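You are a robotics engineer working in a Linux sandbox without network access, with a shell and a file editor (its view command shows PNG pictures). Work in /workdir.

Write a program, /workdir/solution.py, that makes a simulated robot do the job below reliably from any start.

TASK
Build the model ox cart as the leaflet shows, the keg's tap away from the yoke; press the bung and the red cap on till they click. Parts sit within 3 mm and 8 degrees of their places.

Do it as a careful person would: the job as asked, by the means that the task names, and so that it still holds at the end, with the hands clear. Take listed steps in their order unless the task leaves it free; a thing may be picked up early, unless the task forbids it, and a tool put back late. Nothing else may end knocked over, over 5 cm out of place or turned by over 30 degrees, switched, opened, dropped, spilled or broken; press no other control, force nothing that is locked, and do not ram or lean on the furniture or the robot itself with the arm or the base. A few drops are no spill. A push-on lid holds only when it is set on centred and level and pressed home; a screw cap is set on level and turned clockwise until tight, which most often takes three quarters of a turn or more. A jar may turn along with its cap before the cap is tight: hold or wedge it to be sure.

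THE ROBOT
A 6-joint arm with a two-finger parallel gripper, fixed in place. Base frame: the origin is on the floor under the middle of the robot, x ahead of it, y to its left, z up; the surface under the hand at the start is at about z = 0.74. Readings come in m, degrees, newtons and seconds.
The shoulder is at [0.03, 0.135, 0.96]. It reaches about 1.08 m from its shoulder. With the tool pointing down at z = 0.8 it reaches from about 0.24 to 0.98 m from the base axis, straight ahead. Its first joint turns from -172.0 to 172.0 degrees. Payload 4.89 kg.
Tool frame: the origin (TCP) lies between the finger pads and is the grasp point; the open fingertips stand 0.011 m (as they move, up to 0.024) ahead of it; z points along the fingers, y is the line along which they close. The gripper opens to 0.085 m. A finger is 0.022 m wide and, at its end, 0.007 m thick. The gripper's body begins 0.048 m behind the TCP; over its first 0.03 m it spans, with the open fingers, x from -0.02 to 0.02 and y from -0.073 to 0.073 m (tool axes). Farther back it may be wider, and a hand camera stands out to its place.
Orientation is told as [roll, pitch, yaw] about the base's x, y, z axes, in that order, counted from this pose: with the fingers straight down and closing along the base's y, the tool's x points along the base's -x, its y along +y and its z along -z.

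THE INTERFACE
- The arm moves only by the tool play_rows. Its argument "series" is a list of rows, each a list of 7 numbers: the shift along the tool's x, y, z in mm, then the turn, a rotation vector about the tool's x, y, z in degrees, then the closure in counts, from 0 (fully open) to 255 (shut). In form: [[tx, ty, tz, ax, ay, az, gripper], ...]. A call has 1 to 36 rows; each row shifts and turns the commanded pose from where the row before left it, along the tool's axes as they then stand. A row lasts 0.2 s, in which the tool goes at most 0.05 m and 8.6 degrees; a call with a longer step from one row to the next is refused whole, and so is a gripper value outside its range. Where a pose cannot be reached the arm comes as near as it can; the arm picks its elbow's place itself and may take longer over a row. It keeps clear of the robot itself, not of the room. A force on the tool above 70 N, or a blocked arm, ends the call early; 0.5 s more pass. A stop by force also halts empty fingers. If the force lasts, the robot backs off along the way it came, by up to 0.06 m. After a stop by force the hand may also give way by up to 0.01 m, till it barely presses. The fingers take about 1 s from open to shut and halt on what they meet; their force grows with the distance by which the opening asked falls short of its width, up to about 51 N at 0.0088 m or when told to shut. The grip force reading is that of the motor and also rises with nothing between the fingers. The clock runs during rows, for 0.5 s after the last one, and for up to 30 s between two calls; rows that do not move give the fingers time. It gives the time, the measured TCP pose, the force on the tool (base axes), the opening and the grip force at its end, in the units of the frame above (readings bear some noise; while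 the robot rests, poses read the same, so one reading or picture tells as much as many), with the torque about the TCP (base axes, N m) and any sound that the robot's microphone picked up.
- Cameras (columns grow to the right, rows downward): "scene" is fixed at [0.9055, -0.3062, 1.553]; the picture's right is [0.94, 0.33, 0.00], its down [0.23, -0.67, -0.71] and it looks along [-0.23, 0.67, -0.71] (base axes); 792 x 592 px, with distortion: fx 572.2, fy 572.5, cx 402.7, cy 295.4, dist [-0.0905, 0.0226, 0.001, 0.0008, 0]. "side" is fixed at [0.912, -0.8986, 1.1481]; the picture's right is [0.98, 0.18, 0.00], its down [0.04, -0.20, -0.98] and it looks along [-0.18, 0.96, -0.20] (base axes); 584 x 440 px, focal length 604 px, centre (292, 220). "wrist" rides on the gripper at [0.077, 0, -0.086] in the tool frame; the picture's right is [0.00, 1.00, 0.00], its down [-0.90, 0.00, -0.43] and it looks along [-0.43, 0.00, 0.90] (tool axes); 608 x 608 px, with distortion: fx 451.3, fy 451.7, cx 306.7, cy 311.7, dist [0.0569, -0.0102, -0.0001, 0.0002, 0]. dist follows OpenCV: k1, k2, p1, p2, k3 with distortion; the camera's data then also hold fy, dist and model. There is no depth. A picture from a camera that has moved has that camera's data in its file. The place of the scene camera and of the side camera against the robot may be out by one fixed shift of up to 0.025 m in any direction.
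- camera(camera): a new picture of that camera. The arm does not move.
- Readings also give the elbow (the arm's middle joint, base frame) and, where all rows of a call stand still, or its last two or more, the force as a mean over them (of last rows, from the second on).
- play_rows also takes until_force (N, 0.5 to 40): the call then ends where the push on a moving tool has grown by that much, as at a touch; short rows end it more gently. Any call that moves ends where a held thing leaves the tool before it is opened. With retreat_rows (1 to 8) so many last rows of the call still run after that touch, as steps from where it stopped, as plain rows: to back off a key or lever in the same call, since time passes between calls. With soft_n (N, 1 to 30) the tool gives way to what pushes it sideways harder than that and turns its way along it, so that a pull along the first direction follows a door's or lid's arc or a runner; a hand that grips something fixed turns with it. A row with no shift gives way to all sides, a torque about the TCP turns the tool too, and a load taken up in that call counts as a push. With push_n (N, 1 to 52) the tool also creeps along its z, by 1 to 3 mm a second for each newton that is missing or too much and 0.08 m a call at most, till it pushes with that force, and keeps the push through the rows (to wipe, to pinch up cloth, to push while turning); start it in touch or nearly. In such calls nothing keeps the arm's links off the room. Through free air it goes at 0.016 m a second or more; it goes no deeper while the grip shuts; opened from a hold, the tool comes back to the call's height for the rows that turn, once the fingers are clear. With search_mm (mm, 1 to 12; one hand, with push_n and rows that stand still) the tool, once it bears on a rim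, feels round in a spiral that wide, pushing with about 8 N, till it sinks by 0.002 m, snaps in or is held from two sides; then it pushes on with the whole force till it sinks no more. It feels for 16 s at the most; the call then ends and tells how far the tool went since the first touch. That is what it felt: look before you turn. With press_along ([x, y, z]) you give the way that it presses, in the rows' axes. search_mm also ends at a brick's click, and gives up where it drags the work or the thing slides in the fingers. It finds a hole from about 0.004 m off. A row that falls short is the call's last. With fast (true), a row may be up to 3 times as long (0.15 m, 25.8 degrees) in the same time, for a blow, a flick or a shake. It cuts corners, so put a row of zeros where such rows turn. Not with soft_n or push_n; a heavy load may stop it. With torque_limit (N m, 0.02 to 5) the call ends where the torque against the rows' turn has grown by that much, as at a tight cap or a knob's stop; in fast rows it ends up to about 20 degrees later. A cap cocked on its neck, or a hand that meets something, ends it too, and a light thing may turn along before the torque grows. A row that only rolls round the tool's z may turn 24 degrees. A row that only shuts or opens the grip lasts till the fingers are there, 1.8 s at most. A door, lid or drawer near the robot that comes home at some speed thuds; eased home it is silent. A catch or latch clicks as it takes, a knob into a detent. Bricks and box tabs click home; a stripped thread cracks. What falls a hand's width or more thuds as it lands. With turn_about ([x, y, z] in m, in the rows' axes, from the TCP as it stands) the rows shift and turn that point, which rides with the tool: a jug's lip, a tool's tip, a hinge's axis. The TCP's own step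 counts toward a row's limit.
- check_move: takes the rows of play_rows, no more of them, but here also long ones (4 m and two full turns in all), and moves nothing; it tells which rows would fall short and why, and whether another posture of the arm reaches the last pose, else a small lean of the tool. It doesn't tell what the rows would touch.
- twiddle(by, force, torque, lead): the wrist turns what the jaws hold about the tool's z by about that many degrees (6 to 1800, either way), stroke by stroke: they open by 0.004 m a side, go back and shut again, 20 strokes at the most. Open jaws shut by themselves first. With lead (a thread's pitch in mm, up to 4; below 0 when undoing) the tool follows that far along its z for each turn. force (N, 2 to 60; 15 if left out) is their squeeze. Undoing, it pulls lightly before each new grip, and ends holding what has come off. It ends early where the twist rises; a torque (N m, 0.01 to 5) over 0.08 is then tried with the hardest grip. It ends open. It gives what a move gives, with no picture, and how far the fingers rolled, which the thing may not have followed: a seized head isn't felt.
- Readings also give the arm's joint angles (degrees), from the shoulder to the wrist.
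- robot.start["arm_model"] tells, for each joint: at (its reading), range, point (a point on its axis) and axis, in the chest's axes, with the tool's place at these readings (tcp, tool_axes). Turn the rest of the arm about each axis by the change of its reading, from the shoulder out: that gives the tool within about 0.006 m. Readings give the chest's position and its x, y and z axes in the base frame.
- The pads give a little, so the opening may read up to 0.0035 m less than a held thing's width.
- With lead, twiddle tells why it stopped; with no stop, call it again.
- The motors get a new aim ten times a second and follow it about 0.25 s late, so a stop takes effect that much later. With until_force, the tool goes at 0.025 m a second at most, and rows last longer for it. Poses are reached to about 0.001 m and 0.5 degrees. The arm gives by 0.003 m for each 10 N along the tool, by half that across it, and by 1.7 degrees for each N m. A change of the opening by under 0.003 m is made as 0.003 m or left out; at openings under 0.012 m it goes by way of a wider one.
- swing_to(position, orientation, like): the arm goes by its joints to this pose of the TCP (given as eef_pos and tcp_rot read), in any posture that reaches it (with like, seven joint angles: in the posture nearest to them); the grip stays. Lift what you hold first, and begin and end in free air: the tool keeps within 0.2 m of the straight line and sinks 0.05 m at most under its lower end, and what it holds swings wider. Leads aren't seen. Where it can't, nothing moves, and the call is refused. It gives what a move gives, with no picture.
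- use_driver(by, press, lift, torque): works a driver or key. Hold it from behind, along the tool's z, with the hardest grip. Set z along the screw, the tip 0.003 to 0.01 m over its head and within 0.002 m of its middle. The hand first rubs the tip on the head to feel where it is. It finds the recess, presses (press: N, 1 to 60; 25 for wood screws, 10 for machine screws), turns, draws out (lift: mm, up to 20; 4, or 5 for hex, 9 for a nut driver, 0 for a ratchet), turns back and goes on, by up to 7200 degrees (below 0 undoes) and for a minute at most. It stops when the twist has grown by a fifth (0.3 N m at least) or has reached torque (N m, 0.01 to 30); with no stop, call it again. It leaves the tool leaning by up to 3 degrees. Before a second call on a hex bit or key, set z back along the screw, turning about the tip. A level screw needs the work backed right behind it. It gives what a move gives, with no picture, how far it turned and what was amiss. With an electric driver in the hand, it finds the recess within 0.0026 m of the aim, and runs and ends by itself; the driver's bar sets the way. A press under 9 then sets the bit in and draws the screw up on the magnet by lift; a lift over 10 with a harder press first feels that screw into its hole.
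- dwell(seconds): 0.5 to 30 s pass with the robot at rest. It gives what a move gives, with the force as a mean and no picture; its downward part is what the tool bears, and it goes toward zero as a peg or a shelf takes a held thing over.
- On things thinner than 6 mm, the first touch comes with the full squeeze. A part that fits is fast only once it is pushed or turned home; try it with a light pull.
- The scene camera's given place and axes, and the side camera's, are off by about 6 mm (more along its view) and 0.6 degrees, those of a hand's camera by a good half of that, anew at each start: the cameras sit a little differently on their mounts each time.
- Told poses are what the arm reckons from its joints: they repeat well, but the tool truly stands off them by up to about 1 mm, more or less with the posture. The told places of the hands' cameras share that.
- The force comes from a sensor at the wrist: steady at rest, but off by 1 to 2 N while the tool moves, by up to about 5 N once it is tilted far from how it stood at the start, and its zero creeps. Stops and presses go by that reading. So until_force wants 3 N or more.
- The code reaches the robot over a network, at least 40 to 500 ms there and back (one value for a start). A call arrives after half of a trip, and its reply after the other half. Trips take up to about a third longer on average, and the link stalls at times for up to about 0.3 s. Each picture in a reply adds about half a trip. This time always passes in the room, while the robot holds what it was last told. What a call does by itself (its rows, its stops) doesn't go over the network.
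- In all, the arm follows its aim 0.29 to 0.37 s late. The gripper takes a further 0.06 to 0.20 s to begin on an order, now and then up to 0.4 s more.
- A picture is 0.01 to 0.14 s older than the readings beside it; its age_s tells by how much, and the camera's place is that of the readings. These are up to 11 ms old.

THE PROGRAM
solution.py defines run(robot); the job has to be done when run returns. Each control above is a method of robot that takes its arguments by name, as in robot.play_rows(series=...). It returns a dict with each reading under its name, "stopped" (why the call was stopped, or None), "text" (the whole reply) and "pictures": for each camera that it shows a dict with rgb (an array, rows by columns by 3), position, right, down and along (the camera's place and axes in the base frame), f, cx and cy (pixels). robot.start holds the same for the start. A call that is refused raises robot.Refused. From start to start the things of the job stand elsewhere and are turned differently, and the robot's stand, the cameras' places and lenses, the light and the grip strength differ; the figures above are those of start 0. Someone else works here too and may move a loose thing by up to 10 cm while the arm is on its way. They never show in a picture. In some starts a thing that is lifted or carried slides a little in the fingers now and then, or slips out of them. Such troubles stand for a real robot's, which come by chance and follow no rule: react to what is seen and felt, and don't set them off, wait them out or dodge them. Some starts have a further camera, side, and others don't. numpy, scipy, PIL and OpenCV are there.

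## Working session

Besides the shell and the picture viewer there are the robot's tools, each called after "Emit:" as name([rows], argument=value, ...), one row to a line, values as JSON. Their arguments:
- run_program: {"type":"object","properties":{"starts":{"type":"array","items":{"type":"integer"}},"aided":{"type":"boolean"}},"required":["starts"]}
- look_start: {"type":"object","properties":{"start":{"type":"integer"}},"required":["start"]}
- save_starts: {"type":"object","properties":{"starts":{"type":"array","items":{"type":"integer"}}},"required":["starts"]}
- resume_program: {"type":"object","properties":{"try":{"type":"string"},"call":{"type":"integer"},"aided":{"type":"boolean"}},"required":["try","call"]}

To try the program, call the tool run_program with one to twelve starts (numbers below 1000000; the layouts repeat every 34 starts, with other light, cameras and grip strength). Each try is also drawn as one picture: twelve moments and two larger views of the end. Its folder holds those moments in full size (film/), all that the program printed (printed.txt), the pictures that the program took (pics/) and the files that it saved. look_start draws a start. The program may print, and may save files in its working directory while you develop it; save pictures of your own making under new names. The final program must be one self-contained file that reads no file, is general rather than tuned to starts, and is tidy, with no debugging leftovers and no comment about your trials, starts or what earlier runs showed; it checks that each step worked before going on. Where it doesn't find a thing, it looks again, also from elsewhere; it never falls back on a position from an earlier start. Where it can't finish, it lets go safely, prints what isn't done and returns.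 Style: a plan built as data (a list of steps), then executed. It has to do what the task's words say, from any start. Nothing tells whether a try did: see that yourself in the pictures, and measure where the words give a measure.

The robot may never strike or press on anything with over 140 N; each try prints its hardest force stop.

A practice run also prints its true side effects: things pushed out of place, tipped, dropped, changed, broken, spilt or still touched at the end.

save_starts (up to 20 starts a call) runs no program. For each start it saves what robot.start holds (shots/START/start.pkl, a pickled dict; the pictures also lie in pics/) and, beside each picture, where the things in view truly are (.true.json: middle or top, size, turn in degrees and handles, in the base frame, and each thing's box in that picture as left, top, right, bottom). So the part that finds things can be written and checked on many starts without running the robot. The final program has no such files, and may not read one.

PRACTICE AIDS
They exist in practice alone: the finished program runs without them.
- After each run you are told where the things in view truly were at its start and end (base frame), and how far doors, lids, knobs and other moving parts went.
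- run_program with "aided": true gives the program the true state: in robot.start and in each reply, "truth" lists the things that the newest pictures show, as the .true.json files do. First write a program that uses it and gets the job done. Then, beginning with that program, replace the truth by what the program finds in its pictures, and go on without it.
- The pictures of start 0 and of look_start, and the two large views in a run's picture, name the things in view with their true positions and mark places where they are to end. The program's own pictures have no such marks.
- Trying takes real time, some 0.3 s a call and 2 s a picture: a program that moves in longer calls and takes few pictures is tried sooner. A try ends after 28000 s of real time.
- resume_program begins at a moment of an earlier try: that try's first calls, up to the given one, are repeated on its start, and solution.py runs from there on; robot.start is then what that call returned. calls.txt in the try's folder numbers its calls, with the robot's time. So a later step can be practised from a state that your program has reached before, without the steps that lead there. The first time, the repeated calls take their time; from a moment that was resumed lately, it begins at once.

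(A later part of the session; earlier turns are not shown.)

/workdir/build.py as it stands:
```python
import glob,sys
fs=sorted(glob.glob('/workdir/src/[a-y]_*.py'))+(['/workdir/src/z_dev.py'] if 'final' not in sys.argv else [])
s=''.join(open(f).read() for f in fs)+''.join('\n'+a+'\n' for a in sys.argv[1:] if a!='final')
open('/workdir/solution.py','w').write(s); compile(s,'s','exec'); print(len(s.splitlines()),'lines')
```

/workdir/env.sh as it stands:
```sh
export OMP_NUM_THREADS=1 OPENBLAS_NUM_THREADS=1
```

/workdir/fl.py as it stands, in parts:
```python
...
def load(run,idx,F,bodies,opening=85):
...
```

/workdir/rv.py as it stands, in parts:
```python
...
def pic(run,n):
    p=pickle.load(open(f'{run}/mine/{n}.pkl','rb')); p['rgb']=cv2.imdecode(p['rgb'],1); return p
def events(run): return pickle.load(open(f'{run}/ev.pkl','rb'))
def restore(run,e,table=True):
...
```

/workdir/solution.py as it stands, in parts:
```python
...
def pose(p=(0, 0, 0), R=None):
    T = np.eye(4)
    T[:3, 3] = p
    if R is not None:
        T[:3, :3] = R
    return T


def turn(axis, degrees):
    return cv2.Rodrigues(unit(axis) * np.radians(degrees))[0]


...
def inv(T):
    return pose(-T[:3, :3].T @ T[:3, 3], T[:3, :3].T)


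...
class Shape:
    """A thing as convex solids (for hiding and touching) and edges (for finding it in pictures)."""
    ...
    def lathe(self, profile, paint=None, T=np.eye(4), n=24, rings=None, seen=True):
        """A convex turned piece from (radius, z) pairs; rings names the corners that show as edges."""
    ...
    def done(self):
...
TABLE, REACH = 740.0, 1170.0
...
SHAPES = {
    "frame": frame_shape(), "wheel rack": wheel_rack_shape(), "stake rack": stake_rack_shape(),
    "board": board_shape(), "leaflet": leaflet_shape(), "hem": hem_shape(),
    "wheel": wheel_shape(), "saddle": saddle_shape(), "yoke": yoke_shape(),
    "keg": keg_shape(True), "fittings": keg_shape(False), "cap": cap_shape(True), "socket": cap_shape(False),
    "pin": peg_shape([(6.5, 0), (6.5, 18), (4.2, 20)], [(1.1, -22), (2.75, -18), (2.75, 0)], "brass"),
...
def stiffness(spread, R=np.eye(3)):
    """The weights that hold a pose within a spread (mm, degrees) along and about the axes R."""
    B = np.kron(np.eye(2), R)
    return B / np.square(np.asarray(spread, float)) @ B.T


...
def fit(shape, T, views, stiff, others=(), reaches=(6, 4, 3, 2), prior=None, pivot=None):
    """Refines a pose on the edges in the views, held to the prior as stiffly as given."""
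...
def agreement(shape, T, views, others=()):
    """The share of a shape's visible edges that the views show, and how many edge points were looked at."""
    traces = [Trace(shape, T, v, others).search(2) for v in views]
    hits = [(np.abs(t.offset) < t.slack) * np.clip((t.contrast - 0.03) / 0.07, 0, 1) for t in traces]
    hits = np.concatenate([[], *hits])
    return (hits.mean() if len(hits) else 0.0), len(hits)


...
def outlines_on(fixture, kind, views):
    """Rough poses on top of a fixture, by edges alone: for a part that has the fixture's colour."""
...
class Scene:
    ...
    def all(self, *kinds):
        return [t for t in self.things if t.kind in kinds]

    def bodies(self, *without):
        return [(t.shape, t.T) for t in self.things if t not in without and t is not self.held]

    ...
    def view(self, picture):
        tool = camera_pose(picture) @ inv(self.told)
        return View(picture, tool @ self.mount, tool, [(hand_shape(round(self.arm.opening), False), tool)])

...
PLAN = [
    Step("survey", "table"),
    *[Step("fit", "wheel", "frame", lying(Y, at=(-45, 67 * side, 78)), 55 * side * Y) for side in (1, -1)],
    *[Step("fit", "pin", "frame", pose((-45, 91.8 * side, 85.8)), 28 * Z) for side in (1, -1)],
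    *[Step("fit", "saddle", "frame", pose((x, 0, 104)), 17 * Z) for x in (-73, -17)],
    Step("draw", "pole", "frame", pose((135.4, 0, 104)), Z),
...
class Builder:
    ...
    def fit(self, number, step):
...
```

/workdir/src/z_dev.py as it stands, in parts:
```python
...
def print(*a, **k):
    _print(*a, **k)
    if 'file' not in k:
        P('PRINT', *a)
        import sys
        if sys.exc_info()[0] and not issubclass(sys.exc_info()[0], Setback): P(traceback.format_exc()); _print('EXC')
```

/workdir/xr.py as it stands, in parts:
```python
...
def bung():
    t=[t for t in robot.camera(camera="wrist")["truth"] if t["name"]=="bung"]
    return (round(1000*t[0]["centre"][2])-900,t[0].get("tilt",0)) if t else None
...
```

View /workdir/v/cs.png

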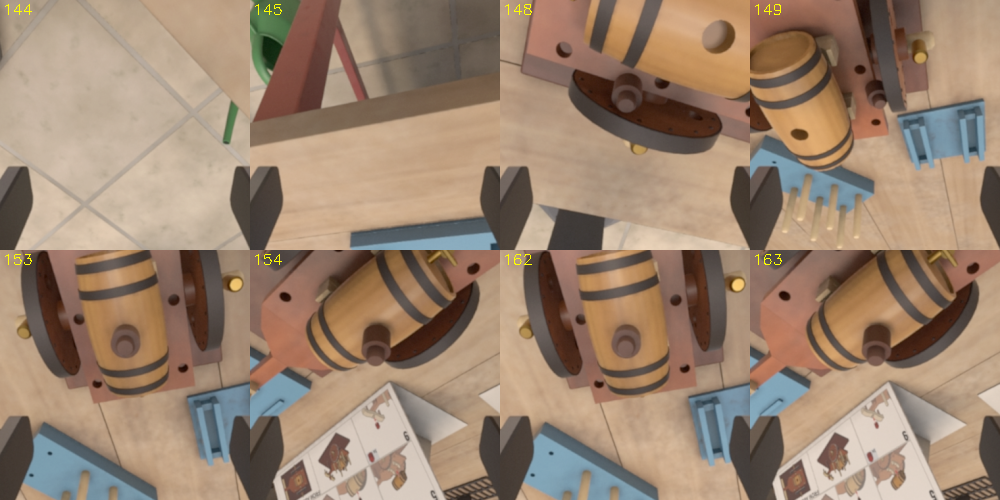

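```bash
cd /workdir && . ./env.sh && cat > t61.py <<'EOF'
from fl import *
np.set_printoptions(precision=1,suppress=True)
def shank_shape(rings):
    s=Shape(); s.lathe([(9, 0), (9, 15), (7, 17)],None,seen=False); s.lathe([(4.3, -8), (5.75, -6), (5.75, 0)],"dark",rings=rings); return s.done()
SH=[shank_shape([0]),shank_shape([]),shank_shape([0,1])]
B=SHAPES['bung']; FL=pose(17*Z,turn(X,180))
def test(T,V,others):
    out=[]
    for U in (T,T@FL):
        best=[]
        for dz in (0,-2,2):
            W=fit(B,U@pose(dz*Z),V,stiffness((2,2,2,5,5,5)),others,(4,3,2)); best.append((agreement(B,W,V,others)[0],W))
        a,W=max(best,key=lambda b:b[0])
        out.append(f'z{W[2,2]:+.1f} a{a:.2f} '+' '.join('%.2f/%d'%agreement(S,W,V,others) for S in SH))
    return ' | '.join(out)
if __name__=='__main__':
    F=pose((577,522,TABLE),turn(Z,-48)); bodies=[(SHAPES[s.kind],F@s.place) for s in PLAN if s.action=='fit' and s.kind in('wheel','pin','saddle','keg')]
    allb=bodies+[(SHAPES['frame'],F)]
    V=load('036_start1011',(148,149),F,bodies)
    st=outlines_on((SHAPES['frame'],F),'bung',V); r=[]
    for T in st:
        U=fit(B,T,V,stiffness((3,3,3,5,5,5)),allb); r.append((agreement(B,U,V,allb),U))
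    r.sort(key=lambda t:-t[0][0]*t[0][1]/(t[0][1]+8))
    for a,U in r[:3]: print(a,(inv(F)@U)[:3,3],U[2,2]); print(test(U,V,allb))
    for idx in [(153,154),(162,163),(205,206,207),(153,),(154,),(205,),(206,),(207,)]:
        V=load('036_start1011',idx,F,bodies)
        U=fit(B,F@pose((-45,0,170.5)),V,stiffness((3,3,2,5,5,5)),allb); print(idx,test(U,V,allb))
EOF
python t61.py
cat > t62.py <<'EOF'
import glob,pickle,numpy as np
import t61
from rv import *
import sys
for run in sorted(glob.glob('runs/03[34]_*')):
    E=events(run); seen=set()
    for e in E:
        if e['tag']=='spot' and e['kind']=='bung' and e['T'] is not None and e['n']<=3:
            b,sc=restore(run,e,False); bung=sc.all('bung')[0]
            V=[sc.view(pic(run,i)) for i in range(e['pic']-e['n']+1,e['pic']+1)]
            print(run[5:],'spot',e['pic'],t61.test(e['T'],V,sc.bodies(bung)),flush=True)
        if e['tag']=='sits':
            b,sc=restore(run,e,False); bung=sc.all('bung')[0]; keg=sc.all('keg')[0]
            if np.linalg.norm(bung.middle-keg.middle)<50 and keg.host and 9 not in e['fitted'] and 10 not in e['fitted'] or (np.linalg.norm(bung.middle-keg.middle)<50 and len(e['fitted'])==10):
                n=3 if len(e['fitted'])==10 else 1
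                V=[sc.view(pic(run,i)) for i in range(e['pic']-n+1,e['pic']+1)]
                print(run[5:],'sits',n,e['pic'],t61.test(bung.T,V,sc.bodies(bung)),flush=True)
EOF
python build.py && python t62.py; cp final_v1.py solution.py
```

```text
(np.float64(0.681915357708931), 13) [-128.8  -40.2   23.6] -0.025395639726298425
z-0.0 a0.61 0.57/7 0.57/7 0.31/13 | z+0.0 a0.77 0.00/0 0.00/0 0.00/0
(np.float64(0.4238510455539012), 34) [-62.7 -89.9  25.8] -0.014622661302062577
z-0.0 a0.43 0.00/0 0.00/0 0.00/0 | z+0.0 a0.24 0.05/37 0.04/29 0.04/47
(np.float64(0.3555823025816097), 205) [-64.8 -43.4 112.8] -0.03584898771232027
z-0.2 a0.36 0.18/76 0.13/62 0.16/104 | z+0.1 a0.53 0.00/0 0.00/0 0.00/0
(153, 154) z+1.0 a0.89 0.00/0 0.00/0 0.00/0 | z-1.0 a0.88 0.80/153 0.81/99 0.71/192
(162, 163) z+1.0 a0.90 0.00/0 0.00/0 0.00/0 | z-1.0 a0.88 0.80/152 0.83/99 0.69/190
(205, 206, 207) z+1.0 a0.86 0.00/0 0.00/0 0.00/0 | z-1.0 a0.87 0.78/227 0.81/150 0.69/287
(153,) z+1.0 a1.00 0.00/0 0.00/0 0.00/0 | z-1.0 a0.83 0.68/83 0.65/49 0.64/104
(154,) z+1.0 a0.82 0.00/0 0.00/0 0.00/0 | z-1.0 a0.94 0.95/70 0.98/50 0.82/88
(205,) z+1.0 a1.00 0.00/0 0.00/0 0.00/0 | z-1.0 a0.82 0.63/83 0.65/50 0.59/104
(206,) z+1.0 a0.84 0.00/0 0.00/0 0.00/0 | z-1.0 a0.91 0.82/69 0.85/50 0.67/88
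(207,) z+1.0 a0.86 0.00/0 0.00/0 0.00/0 | z-1.0 a0.94 0.94/78 0.96/51 0.81/98
2454 lines
033_start134 spot 73 z+0.0 a0.98 0.98/54 0.98/54 0.75/82 | z-0.0 a0.66 0.34/112 0.32/97 0.31/143
033_start134 sits 1 76 z+1.0 a0.91 0.92/25 0.92/25 0.77/39 | z-1.0 a0.64 0.17/76 0.18/58 0.13/96
033_start134 sits 3 89 z+1.0 a1.00 0.00/0 0.00/0 0.00/0 | z-1.0 a0.61 0.16/226 0.25/134 0.12/281
033_start36 spot 57 z-0.0 a0.88 0.91/56 0.91/56 0.70/86 | z+0.1 a0.46 0.22/105 0.25/94 0.19/134
033_start36 sits 1 60 z+1.0 a0.92 0.89/27 0.89/27 0.75/42 | z-1.0 a0.69 0.29/78 0.17/60 0.25/98
033_start36 sits 3 73 z+1.0 a1.00 0.00/0 0.00/0 0.00/0 | z-1.0 a0.57 0.19/226 0.32/135 0.15/284
033_start37 spot 59 z+0.0 a0.90 0.88/78 0.90/68 0.74/104 | z+0.0 a0.59 0.27/97 0.24/81 0.20/128
033_start37 spot 63 z-0.0 a0.93 0.88/89 0.94/77 0.70/118 | z+0.1 a0.52 0.18/71 0.18/71 0.13/99
033_start37 sits 1 66 z+1.0 a0.94 0.92/25 0.92/25 0.78/40 | z-1.0 a0.64 0.18/80 0.18/61 0.15/101
033_start37 sits 3 79 z+1.0 a0.00 0.00/0 0.00/0 0.00/0 | z-1.0 a0.00 0.00/0 0.00/0 0.00/0
033_start38 spot 80 z-0.0 a0.92 0.94/53 0.94/53 0.79/79 | z-0.0 a0.59 0.34/116 0.32/98 0.29/147
033_start38 spot 84 z+0.0 a0.95 0.94/89 0.94/77 0.78/118 | z-0.0 a0.50 0.12/85 0.14/74 0.11/111
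033_start38 sits 1 87 z+1.0 a0.91 0.90/27 0.90/27 0.78/43 | z-1.0 a0.62 0.16/81 0.16/62 0.17/102
033_start38 sits 3 100 z+1.0 a0.00 0.00/0 0.00/0 0.00/0 | z-1.0 a0.00 0.00/0 0.00/0 0.00/0
033_start39 spot 82 z-0.0 a0.93 0.84/94 0.88/83 0.67/122 | z+0.1 a0.54 0.06/56 0.06/56 0.04/83
033_start39 sits 1 85 z+1.0 a0.87 0.88/29 0.88/29 0.68/44 | z-1.0 a0.61 0.25/81 0.19/62 0.25/101
033_start39 sits 3 98 z+1.0 a1.00 0.00/0 0.00/0 0.00/0 | z-1.0 a0.55 0.17/226 0.29/135 0.14/284
033_start39 sits 3 100 z+1.0 a1.00 0.00/0 0.00/0 0.00/0 | z-1.0 a0.56 0.21/271 0.29/170 0.15/341
033_start40 spot 57 z+0.0 a0.92 0.86/57 0.86/57 0.74/85 | z+0.1 a0.50 0.10/90 0.10/79 0.08/118
033_start40 sits 1 60 z+1.0 a0.93 0.93/27 0.93/27 0.72/42 | z-1.0 a0.63 0.16/82 0.10/63 0.14/104
033_start40 sits 3 73 z+1.0 a1.00 0.00/0 0.00/0 0.00/0 | z-1.0 a0.96 0.50/6 0.50/6 0.50/6
033_start42 spot 61 z-0.0 a0.96 0.92/81 0.96/69 0.76/106 | z+0.0 a0.68 0.31/94 0.34/76 0.26/129
033_start42 spot 65 z-0.0 a0.96 0.94/90 0.98/78 0.77/119 | z+0.1 a0.58 0.23/72 0.23/72 0.17/99
033_start42 sits 1 68 z+1.0 a0.92 0.80/25 0.80/25 0.76/38 | z-1.0 a0.60 0.15/75 0.11/57 0.13/95
033_start42 sits 3 81 z+1.0 a0.99 0.00/0 0.00/0 0.00/0 | z-1.0 a0.61 0.23/224 0.33/133 0.18/279
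033_start43 spot 72 z-0.0 a0.89 0.96/58 0.96/58 0.72/87 | z+0.0 a0.52 0.14/104 0.16/94 0.11/133
033_start43 spot 75 z+0.0 a0.90 0.98/51 0.98/51 0.78/76 | z-0.0 a0.57 0.26/121 0.26/95 0.25/152
033_start43 spot 77 z-0.0 a0.93 0.96/53 0.96/53 0.73/78 | z+0.0 a0.57 0.22/115 0.24/98 0.20/148
033_start43 spot 93 z+0.0 a0.86 0.76/84 0.79/74 0.65/111 | z-0.0 a0.54 0.08/91 0.08/78 0.14/122
033_start43 spot 97 z+0.0 a0.88 0.90/89 0.92/77 0.74/120 | z+0.0 a0.53 0.22/84 0.25/73 0.20/112
033_start43 sits 1 100 z+1.0 a0.94 0.92/27 0.92/27 0.74/42 | z-1.0 a0.61 0.16/81 0.13/62 0.13/102
033_start43 sits 3 113 z+1.0 a1.00 0.00/0 0.00/0 0.00/0 | z-1.0 a0.38 0.32/226 0.23/138 0.26/282
033_start44 spot 59 z-0.0 a0.93 0.90/88 0.93/76 0.72/117 | z+0.2 a0.76 0.82/23 0.79/23 0.80/21
033_start44 spot 63 z+0.0 a0.94 0.92/86 0.95/74 0.76/115 | z+0.0 a0.51 0.07/87 0.08/75 0.06/115
033_start44 sits 1 66 z+1.0 a0.94 0.92/25 0.92/25 0.76/42 | z-1.0 a0.65 0.18/80 0.17/61 0.18/101
033_start44 sits 3 79 z+1.0 a0.99 0.00/0 0.00/0 0.00/0 | z-1.0 a0.67 0.20/152 0.26/109 0.18/194
033_start46 spot 73 z-0.0 a0.91 0.77/79 0.83/68 0.70/104 | z+0.0 a0.64 0.28/98 0.27/80 0.23/131
033_start46 sits 1 76 z+1.0 a0.95 0.87/21 0.87/21 0.79/34 | z-1.0 a0.65 0.28/80 0.23/61 0.24/100
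033_start46 sits 3 89 z+1.0 a0.00 0.00/0 0.00/0 0.00/0 | z-1.0 a0.00 0.00/0 0.00/0 0.00/0
034_start45 spot 65 z-0.0 a0.96 0.93/110 0.98/95 0.78/141 | z+0.0 a0.59 0.08/54 0.08/54 0.03/80
034_start45 spot 69 z+0.0 a0.91 0.79/84 0.90/73 0.65/113 | z+0.0 a0.47 0.10/90 0.09/78 0.09/119
034_start45 sits 1 72 z+1.0 a0.93 0.85/26 0.85/26 0.76/39 | z-1.0 a0.65 0.18/79 0.17/60 0.18/99
034_start45 sits 3 85 z+1.0 a0.93 0.00/0 0.00/0 0.00/0 | z-1.0 a0.87 0.00/0 0.00/0 0.00/0
034_start47 spot 61 z-0.0 a0.94 0.95/99 0.95/82 0.77/130 | z+0.0 a0.55 0.21/68 0.21/68 0.16/94
034_start47 spot 65 z-0.0 a0.97 0.94/89 0.97/75 0.75/123 | z+0.0 a0.51 0.06/82 0.08/70 0.07/109
034_start47 sits 1 68 z+1.0 a0.90 0.88/25 0.88/25 0.77/39 | z-1.0 a0.61 0.29/72 0.16/57 0.28/90
034_start47 sits 3 81 z+1.0 a1.00 0.00/0 0.00/0 0.00/0 | z-1.0 a0.58 0.26/224 0.31/134 0.21/280
034_start49 spot 57 z-0.0 a0.97 0.99/56 0.99/56 0.75/83 | z-0.0 a0.59 0.27/110 0.23/96 0.28/141
034_start49 spot 61 z+0.0 a0.89 0.84/84 0.90/73 0.74/113 | z+0.1 a0.55 0.25/87 0.27/76 0.19/116
034_start49 sits 1 64 z+1.0 a0.91 0.93/28 0.93/28 0.75/42 | z-1.0 a0.59 0.15/84 0.13/64 0.14/106
034_start49 sits 3 77 z+1.0 a1.00 0.00/0 0.00/0 0.00/0 | z-1.0 a0.71 0.42/202 0.47/124 0.33/261
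034_start50 spot 67 z+0.0 a0.99 0.97/95 0.95/78 0.79/127 | z+0.1 a0.59 0.16/74 0.19/64 0.14/95
034_start50 sits 1 70 z+1.0 a0.94 0.89/28 0.89/28 0.70/43 | z-1.0 a0.65 0.15/81 0.09/62 0.14/101
034_start50 sits 3 83 z+1.0 a1.00 0.00/0 0.00/0 0.00/0 | z-1.0 a0.59 0.21/227 0.33/136 0.17/284
034_start51 spot 72 z+0.0 a0.86 0.82/119 0.80/95 0.66/148 | z+0.0 a0.55 0.05/55 0.05/55 0.04/82
034_start51 sits 1 75 z+1.0 a0.87 0.77/14 0.77/14 0.46/30 | z-1.0 a0.64 0.22/80 0.22/62 0.19/101
034_start51 sits 3 113 z+1.0 a1.00 0.00/0 0.00/0 0.00/0 | z-1.0 a0.57 0.21/228 0.32/136 0.17/284
034_start53 spot 92 z+0.0 a0.96 1.00/72 1.00/72 0.80/100 | z-0.0 a0.54 0.15/93 0.14/80 0.18/123
034_start53 sits 1 95 z+1.0 a0.93 0.93/27 0.93/27 0.66/41 | z-1.0 a0.63 0.20/79 0.15/61 0.20/100
034_start53 sits 3 108 z+1.0 a0.99 0.00/0 0.00/0 0.00/0 | z-1.0 a0.70 0.32/141 0.40/99 0.27/183
034_start54 spot 57 z-0.0 a0.96 0.91/127 0.96/98 0.80/160 | z+0.0 a0.65 0.10/48 0.10/48 0.06/74
034_start54 spot 61 z-0.0 a0.95 0.90/89 0.98/76 0.76/119 | z+0.1 a0.53 0.14/85 0.15/74 0.12/112
034_start54 sits 1 64 z+1.0 a0.92 0.84/25 0.84/25 0.74/39 | z-1.0 a0.62 0.42/75 0.36/58 0.35/94
034_start54 sits 3 77 z+1.0 a0.99 0.00/0 0.00/0 0.00/0 | z-1.0 a0.63 0.19/226 0.26/132 0.17/278
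034_start56 spot 71 z-0.0 a0.96 0.99/76 0.99/76 0.77/104 | z-0.0 a0.51 0.10/88 0.12/78 0.09/115
034_start56 spot 75 z+0.0 a0.94 0.89/85 0.93/74 0.77/113 | z-0.0 a0.51 0.07/91 0.08/79 0.04/120
034_start56 sits 1 78 z+1.0 a0.90 0.80/25 0.80/25 0.67/39 | z-1.0 a0.61 0.12/76 0.10/58 0.10/96
034_start56 sits 3 91 z+1.0 a1.00 0.00/0 0.00/0 0.00/0 | z-1.0 a0.60 0.25/223 0.33/133 0.20/278
034_start57 spot 73 z+0.0 a0.89 0.94/44 0.94/44 0.74/61 | z-0.0 a0.66 0.25/39 0.17/33 0.24/49
034_start57 spot 75 z+0.0 a0.95 0.97/79 0.96/61 0.80/98 | z+0.0 a0.69 0.14/13 0.14/13 0.09/23
034_start57 spot 77 z+0.0 a0.93 0.96/94 0.92/71 0.78/119 | z+0.1 a0.69 0.14/15 0.14/15 0.10/22
034_start57 spot 80 z+0.0 a0.94 0.95/88 0.98/76 0.78/116 | z+0.1 a0.52 0.11/83 0.14/72 0.11/112
034_start57 sits 1 83 z+1.0 a0.94 0.89/19 0.89/19 0.66/34 | z-1.0 a0.58 0.04/79 0.05/62 0.10/99
034_start57 sits 3 96 z+1.0 a1.00 0.00/0 0.00/0 0.00/0 | z-1.0 a0.59 0.27/228 0.30/136 0.22/283
034_start58 spot 70 z+0.0 a0.91 0.84/81 0.90/71 0.70/105 | z-0.0 a0.55 0.20/64 0.20/64 0.13/88
034_start58 spot 74 z+0.0 a0.95 0.89/86 0.96/75 0.72/116 | z+0.1 a0.61 0.24/72 0.24/72 0.17/100
034_start58 sits 1 77 z+1.0 a0.94 0.88/26 0.88/26 0.83/41 | z-1.0 a0.67 0.30/81 0.31/61 0.25/102
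034_start58 sits 3 90 z+1.0 a1.00 0.00/0 0.00/0 0.00/0 | z-1.0 a0.61 0.21/226 0.33/135 0.17/278
```

```bash
cd /workdir && cat xb.py xr.py build.py ed.py chaos.py lint.py; sed -n '300,345p' runs/036_start1011/calls.txt | cut -c1-160
```

```text
import sys
base=open('src/a_geo.py').read()+open('src/f_arm.py').read().replace('Kinematics(robot.start)','None')
pre='''
np.set_printoptions(precision=1, suppress=True)
def tell(robot,tag):
    tr=robot.camera(camera='wrist').get('truth') or []
    print(tag,[(t['name'][:4],np.round(1000*np.array(t['centre'])).tolist(),t.get('tilt',0)) for t in tr if t['name'] in('bung','little keg')])
def run(robot):
    arm=Arm(robot); arm.closure=255; home=shifted(arm.at,-16*Z); f0=arm.force
    def go(s,show=True):
        arm.play([shifted(home,s*Z)]*3)
        if show: print(f'{s:.1f}->{(arm.at-home)[2,3]:.1f} F{(arm.force-f0)[2]:.1f}'+('!' if arm.clicked else ''),end=' | ')
'''
open('solution.py','w').write(base+pre+''.join('    '+l+'\n' for l in sys.argv[1].split('\n')))
import subprocess,sys
subprocess.run(['python','xb.py',f'''free=np.array([0.2,0.4,-1.0])
def bung():
    t=[t for t in robot.camera(camera="wrist")["truth"] if t["name"]=="bung"]
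    return (round(1000*t[0]["centre"][2])-900,t[0].get("tilt",0)) if t else None
for n in range(36):
    f=(arm.force-free)[2]; k=0
    while (arm.force-free)[2]>1.2 and k<5: arm.play([shifted(arm.aim,0.6*Z)]*3); k+=1
    g=(arm.force-free)[2]; arm.open_to(29); arm.play([arm.aim]*2); b=bung(); print(f"{{f:.1f}}>{{g:.1f}}:{{b and b[1]}}",end=" ")
    if not b or b[1]>25: break
    arm.shut(); arm.feel(shifted(arm.aim,(3+0.37*n%1)*Z),20,2); arm.play([arm.aim]*3); free=arm.force
    for _ in range(9):
        arm.play([shifted(arm.aim,-0.9*Z)]*3)
        if (arm.force-free)[2]>1.7: break'''])
import glob,sys
fs=sorted(glob.glob('/workdir/src/[a-y]_*.py'))+(['/workdir/src/z_dev.py'] if 'final' not in sys.argv else [])
s=''.join(open(f).read() for f in fs)+''.join('\n'+a+'\n' for a in sys.argv[1:] if a!='final')
open('/workdir/solution.py','w').write(s); compile(s,'s','exec'); print(len(s.splitlines()),'lines')
def sub(f,a,b,n=1):
    f='/workdir/src/'+[x for x in __import__('os').listdir('/workdir/src') if x.startswith(f+'_')][0]
    s=open(f).read(); assert s.count(a)==n,(f,a,s.count(a)); open(f,'w').write(s.replace(a,b))
TRIES = 4
RNG = [None]; DROPPED = set()
@wrap(Builder, 'insert')
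def _(old, s, step):
    sc, arm = s.scene, s.arm
    if RNG[0] is None: RNG[0] = np.random.default_rng(int(sc.all('frame')[0].T[0, 3]) // 5 + SALT)
    rng = RNG[0]
    if step.host not in RACKS and step.kind not in DROPPED and step.kind in CHAOS:
        DROPPED.add(step.kind)
        T = hover(s.move.site, s.move.put); back = (arm.aim - T)[:3, 3] * (1, 1, 0)
        T = shifted(T, rng.uniform(10, 130) * unit(back)); T[2, 3] = max(T[2, 3], TABLE + 185)
        sc.travel(T); arm.open_to(arm.opening + 12); arm.shut(); arm.open_to(0)
        P('CHAOS', step.kind, apply(inv(sc.all('frame')[0].T), T[:3, 3]))
        raise Setback('let go on purpose')
    return old(s, step)
@wrap(Builder, 'build')
def _(old, s):
    skipped = []
    while True:
        left = old(s)
        if not left or PLAN[left[0]].kind not in ('pin', 'bung', 'stake'): return skipped + left
        n = left[0]; skipped.append(n); P('SKIP', PLAN[n].action, PLAN[n].kind)
        gone = [t for t in s.scene.all(PLAN[n].kind) if t not in s.done.values() and not t.host]
        for m in range(n, n + 1 + (PLAN[n].kind == 'bung' and PLAN[n].action == 'fit')): s.done[m] = gone[0] if gone else None; PLAN[m] = PLAN[m]._replace(action='skip')
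import ast,builtins,symtable,collections
src=open('solution.py').read(); t=ast.parse(src)
top=symtable.symtable(src,'s','exec'); G={s.get_name() for s in top.get_symbols() if s.is_assigned() or s.is_imported() or s.is_namespace()}
def walk(tb):
    for s in tb.get_symbols():
        if s.is_global() and s.is_referenced() and s.get_name() not in G and not hasattr(builtins,s.get_name()): print('undefined',tb.get_name(),s.get_name())
    for c in tb.get_children(): walk(c)
walk(top)
uses=collections.Counter([n.id for n in ast.walk(t) if isinstance(n,ast.Name) and isinstance(n.ctx,ast.Load)]+[n.attr for n in ast.walk(t) if isinstance(n,ast.Attribute) and isinstance(n.ctx,ast.Load)])
print('unused globals',[g for g in G if not uses[g]])
print('unused defs',[n.name for n in ast.walk(t) if isinstance(n,ast.FunctionDef) and not uses[n.name] and not n.name.startswith('__')])
print('unused attrs',{n.attr for n in ast.walk(t) if isinstance(n,ast.Attribute) and isinstance(n.ctx,ast.Store) and not uses[n.attr]})
for f in ast.walk(t):
    if isinstance(f,ast.FunctionDef):
        st={n.id for n in ast.walk(f) if isinstance(n,ast.Name) and isinstance(n.ctx,ast.Store)}|{a.arg for a in f.args.args}; ld={n.id for n in ast.walk(f) if isinstance(n,ast.Name) and isinstance(n.ctx,ast.Load)}
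        if st-ld-{'_','self'}: print('unused local',f.name,st-ld-{'_','self'})
300 701.7 s play_rows
301 702.8 s play_rows
302 704.3 s play_rows
303 705.6 s play_rows
304 706.9 s play_rows
305 708.2 s play_rows
306 709.5 s play_rows
307 710.8 s play_rows
308 712.1 s play_rows
309 713.4 s play_rows
310 714.7 s play_rows
311 716.0 s play_rows
312 718.7 s play_rows
313 718.8 s camera
314 722.2 s play_rows
315 723.9 s play_rows
316 724.0 s camera
317 729.4 s play_rows
318 729.4 s camera
319 731.9 s play_rows
320 732.0 s camera
321 737.4 s play_rows
322 737.5 s camera
323 741.5 s play_rows
324 741.6 s camera
325 748.0 s play_rows
326 748.1 s camera
327 752.5 s play_rows
328 752.5 s camera
329 770.5 s play_rows
330 770.6 s camera
331 773.9 s play_rows
332 774.0 s camera
333 796.9 s play_rows
334 796.9 s camera
335 803.3 s play_rows
336 803.4 s camera
337 826.7 s play_rows
338 826.7 s camera
339 831.3 s play_rows
340 831.4 s camera
341 834.6 s play_rows
342 834.6 s camera
343 840.4 s play_rows
344 840.5 s camera
345 842.7 s play_rows
```

```bash
cd /workdir && cat src/g_grasp.py
```

```text
# ---------------------------------------------------------------- choosing grasps

# The fingers close along axis on a width about centre, their tips one of the depths beyond it, at one of the leans.
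# A rough pinch leaves open how the part lies in the fingers, so it only serves to fetch a part from an awkward place.
Pinch = namedtuple("Pinch", "centre axis width depths cost leans rough", defaults=[range(0, 360, 15), False])
Grasp = namedtuple("Grasp", "T pinch cost")
Stance = namedtuple("Stance", "cost tool way opening")
Move = namedtuple("Move", "cost grasp take put origin site")

LIFT = 30 * Z
STEEP, BACKWARD = (0, 15, 30, 37.5, 45, 52.5, 60, 75, 90), (105, 120, 135, 150)


def askew(z, diameter, length, skews):
    """Rough pinches, not square to its axis, of a cylinder whose middle is at z."""
    return [Pinch((0, 0, z), turn(X, sign * skew) @ Y, round(np.abs(heading(skew)) @ (diameter, length, 0)), (3.5, 2.2),
                  7 + min(skew, 90 - skew) / 10, range(45, 136, 15), True) for skew in skews for sign in (-1, 1)]


PINCHES = {
    "wheel": [Pinch((0, 44, 0), Z, 12, (14,), 0, [180]), Pinch((0, 0, 11), Y, 28, (3,), 4, STEEP)],
    "pin": [Pinch((0, 0, z), Y, 13, (5, 3.5), (z - 9.5) / 4, STEEP) for z in (9.5, 12, 14.5, 16)]
    + [Pinch((0, 0, 9.5), Y, 13, (3.5,), 2, BACKWARD), Pinch((0, 0, -1), Z, 42, (4, 3), 5, [0])]
    + askew(9.5, 13, 18, (12, 25, 40)) + askew(-1, 4, 42, [78]),
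    "bung": [Pinch((0, 0, z), Y, 18, (5, 3.5), (z - 8.5) / 4, STEEP) for z in (8.5, 11, 13.5)]
    + [Pinch((0, 0, z), Y, 18, (3.5,), 4 - z / 3.5, (*BACKWARD, 180)) for z in (7, 3)]
    + [Pinch((0, 0, 4.5), Z, 25, (5, 3.5), 3, [0])]
    + askew(7.5, 18, 15, (15, 30, 45)) + askew(5, 13, 24, (60, 75)),
    "cap": [Pinch((0, 0, 7.5), Y, 18, (5, 3.5), 0, (*STEEP, *BACKWARD, 180)),
            Pinch((0, 0, 11.5), Y, 18, (3.5,), 3, STEEP), Pinch((0, 0, 10), Z, 20, (4,), 5, [0])]
    + askew(8, 18, 14, (20, 45)),
    "stake": [Pinch((0, 0, 63), Y, 12.2, (10, 5, 3.5), 0, STEEP),
              Pinch((0, 0, 40), Y, 12.5, (5, 3.5), 3, STEEP + BACKWARD),
              Pinch((0, 0, 12), Y, 13, (3.5,), 5, (60, 90, 120))],
    "saddle": [Pinch((0, 0, 6), X, 14, (4,), 0), Pinch((0, 18, 7), X, 14, (5,), 1.5),
               Pinch((0, 0, 10), Y, 58, (7, 4), 2), Pinch((0, 0, -1.5), Z, 19, (4,), 5)],
    "yoke": [Pinch((0, 0, 7), X, 20, (4.5,), 0), Pinch((0, 45, 11), X, 20, (7,), 3),
             Pinch((0, 45, 11), Z, 14, (6, 4), 5), Pinch((0, 0, 7), Z, 14, (6, 4), 5),
             Pinch((0, 70, 6.5), Z, 14.5, (6,), 8, rough=True)],
    "keg": [Pinch((0, 0, 0), turn(X, roll) @ Y, 57, (12, 6), 0.7 * (roll % 22.5 > 0))
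            for roll in np.arange(0, 180, 11.25)]
    + [Pinch((-27, 0, 0), turn(X, roll) @ Y, 55.5, (8,), 4) for roll in np.arange(0, 180, 22.5)],
}

# The turns about its own z axis after which a part looks as before.
ROUND = ("wheel", "pin", "bung", "cap", "stake")
SPINS = {kind: np.array([pose(R=turn(Z, a)) for a in range(0, 360, step)])
         for kind, step in {**dict.fromkeys(ROUND, 15), "saddle": 180, "yoke": 180, "keg": 360}.items()}
SPINS["wheel"] = np.r_[SPINS["wheel"], SPINS["wheel"] @ pose(R=turn(X, 180))]


def nearest_alike(kind, goal, T):
    """Of the poses in which a part looks as it does at the goal, the one nearest to T."""
    if kind not in ROUND:
        return min(goal @ SPINS[kind], key=lambda U: apart(U, T)[1])
    axis = -goal[:3, 2] if kind == "wheel" and goal[:3, 2] @ T[:3, 2] < 0 else goal[:3, 2]
    return pose(goal[:3, 3], swing(T[:3, 2], axis) @ T[:3, :3])


@functools.cache
def grasps(kind):
    """The tool poses, in a part's own frame, at which the fingers fit round it."""
    found, part = [], Room(None, [(SHAPES[kind], np.eye(4))])
    for pinch in PINCHES[kind]:
        first = np.cross(pinch.axis, X if abs(pinch.axis[0]) < 0.5 else -Y)
        for lean in pinch.leans:
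            z = turn(pinch.axis, lean) @ first
            for (rank, depth), aside in itertools.product(enumerate(pinch.depths), (0, -3.8, 3.8, -7.5, 7.5)):
                R = axes(z, pinch.axis)
                T = pose(pinch.centre + R @ (aside, 0, depth - fingertip(pinch.width)), R)
                if part.gap(hand_shape(round(pinch.width + 6)), T, 2) > 0.5:
                    cost = pinch.cost + 0.5 * rank + abs(aside) / 7
                    found += [Grasp(T, pinch, cost), Grasp(T @ pose(R=turn(Z, 180)), pinch, cost)]
    return found, np.array([g.T for g in found]), np.array([g.cost for g in found])


class Site:
    """A part's pose at which the hand takes it or lets it go.

    out is the shift that frees the part from there, shunned lists tool poses that have not worked, and step is the
    step that fits the part there, if it is not just put down.
    """

    def __init__(self, room, kind, T, out=LIFT, shunned=(), step=None):
        self.room, self.kind, self.T, self.out, self.step, self.known = room, kind, T, out, step, {}
        self.part = kind not in ROUND and Room(None, [(SHAPES[kind], T)])
        if kind in ROUND and abs(T[2, 2]) < 0.97:
            T = pose(T[:3, 3], axes(T[:3, 2], np.cross(Z, T[:3, 2])))
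        all_grasps, from_tool, _ = grasps(kind)
        self.spun = T @ SPINS[kind]
        upward = self.spun[:, 2] @ from_tool
        widths, rough = np.array([(g.pinch.width + 4.5, g.pinch.rough) for g in all_grasps]).T[..., None]
        lowest = upward @ (0, 0, 0, 1) + fingertip(widths) * upward[..., 2] - 11 * np.abs(upward[..., 0]) \
            - (widths / 2 + 7.5) * np.abs(upward[..., 1])
        possible = (upward[..., 2] < -0.42) & (lowest > TABLE + 0.5)
        possible &= (rough == 0) | (np.abs(upward[..., 1]) < 0.27) & (abs(T[2, 2]) < 0.5)
        numbers, spins = np.nonzero(possible)
        tools = self.spun[spins] @ from_tool[numbers]
        costs = room.kinematics.strain(tools) + 3 * np.maximum(tools[:, 2, :3] @ (-0.67, 0, 0.74) + 0.5, 0)
        for tool in shunned:
            costs += 4 * ((tools[:, :3, :3] * tool[:3, :3]).sum((1, 2)) > 2.9)
        self.costs = np.full(possible.shape, np.inf, np.float32)
        self.costs[possible] = costs
        self.least = self.costs.min(1)

    def stance(self, number, width):
        """The best way to stand at the part with one of its grasps, or None."""
        if number not in self.known:
            found = []
            for i in np.argsort(self.costs[number]):
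                if self.costs[number, i] >= min([np.inf] + [s.cost - 0.3 for s in found]):
                    break
                found += self.tried(self.spun[i] @ grasps(self.kind)[1][number], self.costs[number, i], width)
            self.known[number] = min(found, key=lambda s: s.cost, default=None)
            self.least[number] = min([np.inf] + [s.cost for s in found])
        return self.known[number]

    def tried(self, tool, cost, width):
        def least(poses, opening):
            found = np.inf
            for T in poses:
                found = min(found, self.room.clearance(T, opening))
                if found < 0.9:
                    break
            return found

        shut = least([tool, shifted(tool, self.out), shifted(tool, self.out / 2)], width)
        if shut >= 0.9:
            upward = unit(Z - tool[2, 1] * tool[:3, 1])
            for extra, (play, way) in enumerate(itertools.product((11, 7, 4.5), (upward, -tool[:3, 2]))):
                poses = [shifted(tool, s * way) for s in (0, 12, 26, 42)]
                if self.part and any(self.part.gap(hand_shape(round(width + play)), T, 2) < 0.5 for T in poses[1:]):
                    continue
                opened = least(poses, width + play)
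                if opened >= 0.9:
                    tight = max(0, 1 - min(shut, opened) / 6)
                    return [Stance(cost + 0.5 * extra + 2.5 * tight ** 2, tool, way, width + play)]
        return []


def shared_grasp(here, there, patience=300):
    """The best move from one site to another with one grasp, or None."""
    all_grasps, _, costs = grasps(here.kind)
    bounds, best = costs + here.least + there.least, None
    for number in np.argsort(bounds):
        if bounds[number] >= (best.cost - 0.5 if best else np.inf) or not patience:
            break
        grasp = all_grasps[number]
        a = here.stance(number, grasp.pinch.width)
        b = a and there.stance(number, grasp.pinch.width)
        patience -= bool(a)
        if b and (not best or grasp.cost + a.cost + b.cost < best.cost):
            best = Move(grasp.cost + a.cost + b.cost, grasp, a, b, here, there)
    return best


def first_move(start, stops, ends, patience=200):
    """The first move of the easiest way from a site to one of the ends, with regrasps at any of the stops.

    Moves are priced by a guess until they are on the best way, and only then worked out.
    """
    sites, base, moves = [start, *stops, *ends], grasps(start.kind)[2], {}
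    ease = np.array([np.exp(-2 * site.least - base) for site in sites], np.float32)
    costs = 2.5 - np.log(ease @ ease.T + 1e-30) / 2
    for _ in range(patience):
        efforts = np.where(costs < 30, 3 + costs + costs ** 2 / 20, np.inf) + [5 * bool(site.step) for site in sites]
        to_go = np.r_[np.full(1 + len(stops), np.inf), np.zeros(len(ends))]
        for _ in range(6):
            to_go = np.minimum(to_go, (efforts + to_go).min(1))
        if to_go[0] == np.inf:
            return None
        way = [0]
        while way[-1] <= len(stops):
            way.append(np.argmin(efforts[way[-1]] + to_go))
        leg = next((leg for leg in [tuple(way[-2:]), *zip(way, way[1:])] if leg not in moves), None)
        if not leg:
            return moves[0, way[1]]
        moves[leg] = shared_grasp(sites[leg[0]], sites[leg[1]])
        for i in leg:
            ease[i] = np.exp(-2 * sites[i].least - base)
            costs[i] = costs[:, i] = 2.5 - np.log(ease @ ease[i] + 1e-30) / 2
        for leg, move in moves.items():
            costs[leg] = move.cost if move else np.inf


# ---------------------------------------------------------------- getting a part out of a corner

# From start the tool goes by shift, with the part in a rough pinch or, if the opening is 0, ahead of the shut fingers.
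Nudge = namedtuple("Nudge", "cost start opening shift")

SLANTS = [turn(Z, yaw) @ turn(Y, tilt) @ TOOL_DOWN @ turn(Z, roll) for yaw in range(0, 360, 10)
          for tilt in (0, 20, 35, 45, 52, 58, 64, 70) for roll in (0, 90, 180, 270) if not roll or tilt in (20, 35)]


def openness(places, bodies):
    """Up to 1: how much room there is for the hand above some places, and how well it reaches them."""
    cone = np.mean([gaps(places + up * Z, bodies, 0.75 * up) / (0.75 * up) for up in (12, 28, 55, 80, 110)], 0)
    return cone - np.maximum(np.linalg.norm(places[:, :2], axis=1) - 920, 0) / 400


class Corner:
    """Finds ways to slide a part into the open. inside tells how far places lie within the known part of the table."""

    def __init__(self, room, shape, T, inside):
        self.room, self.part, self.points = room, Room(None, [(shape, T)]), apply(T, np.r_[shape.dots, shape.cloud])
        self.foot, self.ways = self.under(apply(T, shape.dots.mean(0)), self.points[:, 2].min() + 6), []
        snug = min(room.gap(shape, shifted(T, 3 * Z)), 0.5) - 1
        for way in map(heading, range(0, 360, 15)):
            places = [self.foot]
            while len(places) < 13 and places[-1][2] == self.foot[2]:
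                shift = 10 * len(places) * way
                near_edge = inside(self.foot + shift) < min(inside(self.foot), 20)
                if near_edge or room.gap(shape, shifted(T, shift + 3 * Z)) < snug:
                    break
                places.append(self.under(self.foot + shift, self.foot[2] + 1))
            gains = 40 * openness(np.array(places), room.bodies) - np.arange(len(places)) / 10
            if gains.max() > gains[0] + 1:
                self.ways.append((way, gains[:gains.argmax() + 1] - gains[0]))

    def under(self, point, top):
        levels = footholds(point[None, :2], self.room.bodies)[:, 2]
        return np.r_[point[:2], max([TABLE, *levels[levels < top]])]

    def stand(self, point, R, opening):
        """The tool pose with the fingertips just off the ground below a point."""
        height = self.foot[2] + 2.5 + np.abs(R[2]) @ (11, 7.5 + opening / 2, 0)
        return pose(np.r_[point[:2], height] - fingertip(0.7 * opening) * R[:, 2], R)

    def slide(self, cost, start, opening, way, gains):
        """The best nudge, if any, from a start along one of the ways."""
        shifts = [(10 * n + 4 * (n > 0 and not opening)) * way for n in range(len(gains))]
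        clearances = (self.room.clearance(shifted(start, s), opening) for s in shifts)
        free = list(itertools.takewhile(lambda gap: gap > 1.2, clearances))
        n = np.argmax([0, *gains[1:len(free)]])
        return [Nudge(cost - gains[n] + 4 / min(free[:n + 1]), start, opening, shifts[n])] if gains[n] > 1 else []

    def pushes(self, R):
        found = []
        for (way, gains), aside in itertools.product(self.ways, (0, 6, -6)):
            start = self.stand(self.foot + aside * np.cross(Z, way), R, 0)
            while (gap := self.part.gap(hand_shape(0), start, 4)) < 3:
                start = shifted(start, (gap - 5) * way)
            found += self.slide(2 + abs(aside) / 4, start, 0, way, gains)
        return found

    def drags(self, R):
        found, outermost = [], self.points[np.argmax(self.points[:, :2] @ circle(1, 6).T, 0)]
        for point in [self.foot, *outermost * 0.6 + 0.4 * self.foot]:
            x, y, z = apply(inv(self.stand(point, R, 20)), self.points).T
            between_pads = (np.abs(x) < 13) & (z < fingertip(20) + 2)
            if ((np.abs(x) < 9) & (z < fingertip(20) - 3)).any():
                lo, hi = y[between_pads].min(), y[between_pads].max()
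                opening = round(hi - lo + 6)
                start = self.stand(point + (lo + hi) / 2 * R[:, 1], R, min(opening, 85))
                fits = opening < 75 and self.room.clearance(start, opening) > 1.2
                if fits and self.part.gap(hand_shape(opening), start, 2) > 1:
                    cost = np.linalg.norm((point - self.foot)[:2]) / 20
                    for way, gains in self.ways:
                        found += self.slide(cost, start, opening, way, gains)
        return found

    def nudges(self):
        """Some of the best nudges, the best first."""
        tools, found = [self.stand(self.foot, R, 0) for R in SLANTS], []
        strains = self.room.kinematics.strain(np.array(tools))
        for number in np.argsort(strains)[:np.isfinite(strains).sum() if self.ways else 0]:
            if self.room.gap(hand_shape(0), tools[number]) > -6:
                R = SLANTS[number]
                some = self.pushes(R) + (self.drags(R) if abs(R[2, 1]) < 0.01 else [])
                found += [n._replace(cost=n.cost + strains[number]) for n in sorted(some, key=lambda n: n.cost)[:2]]
            if len(found) > 60:
                break
        return sorted(found, key=lambda nudge: nudge.cost)
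```

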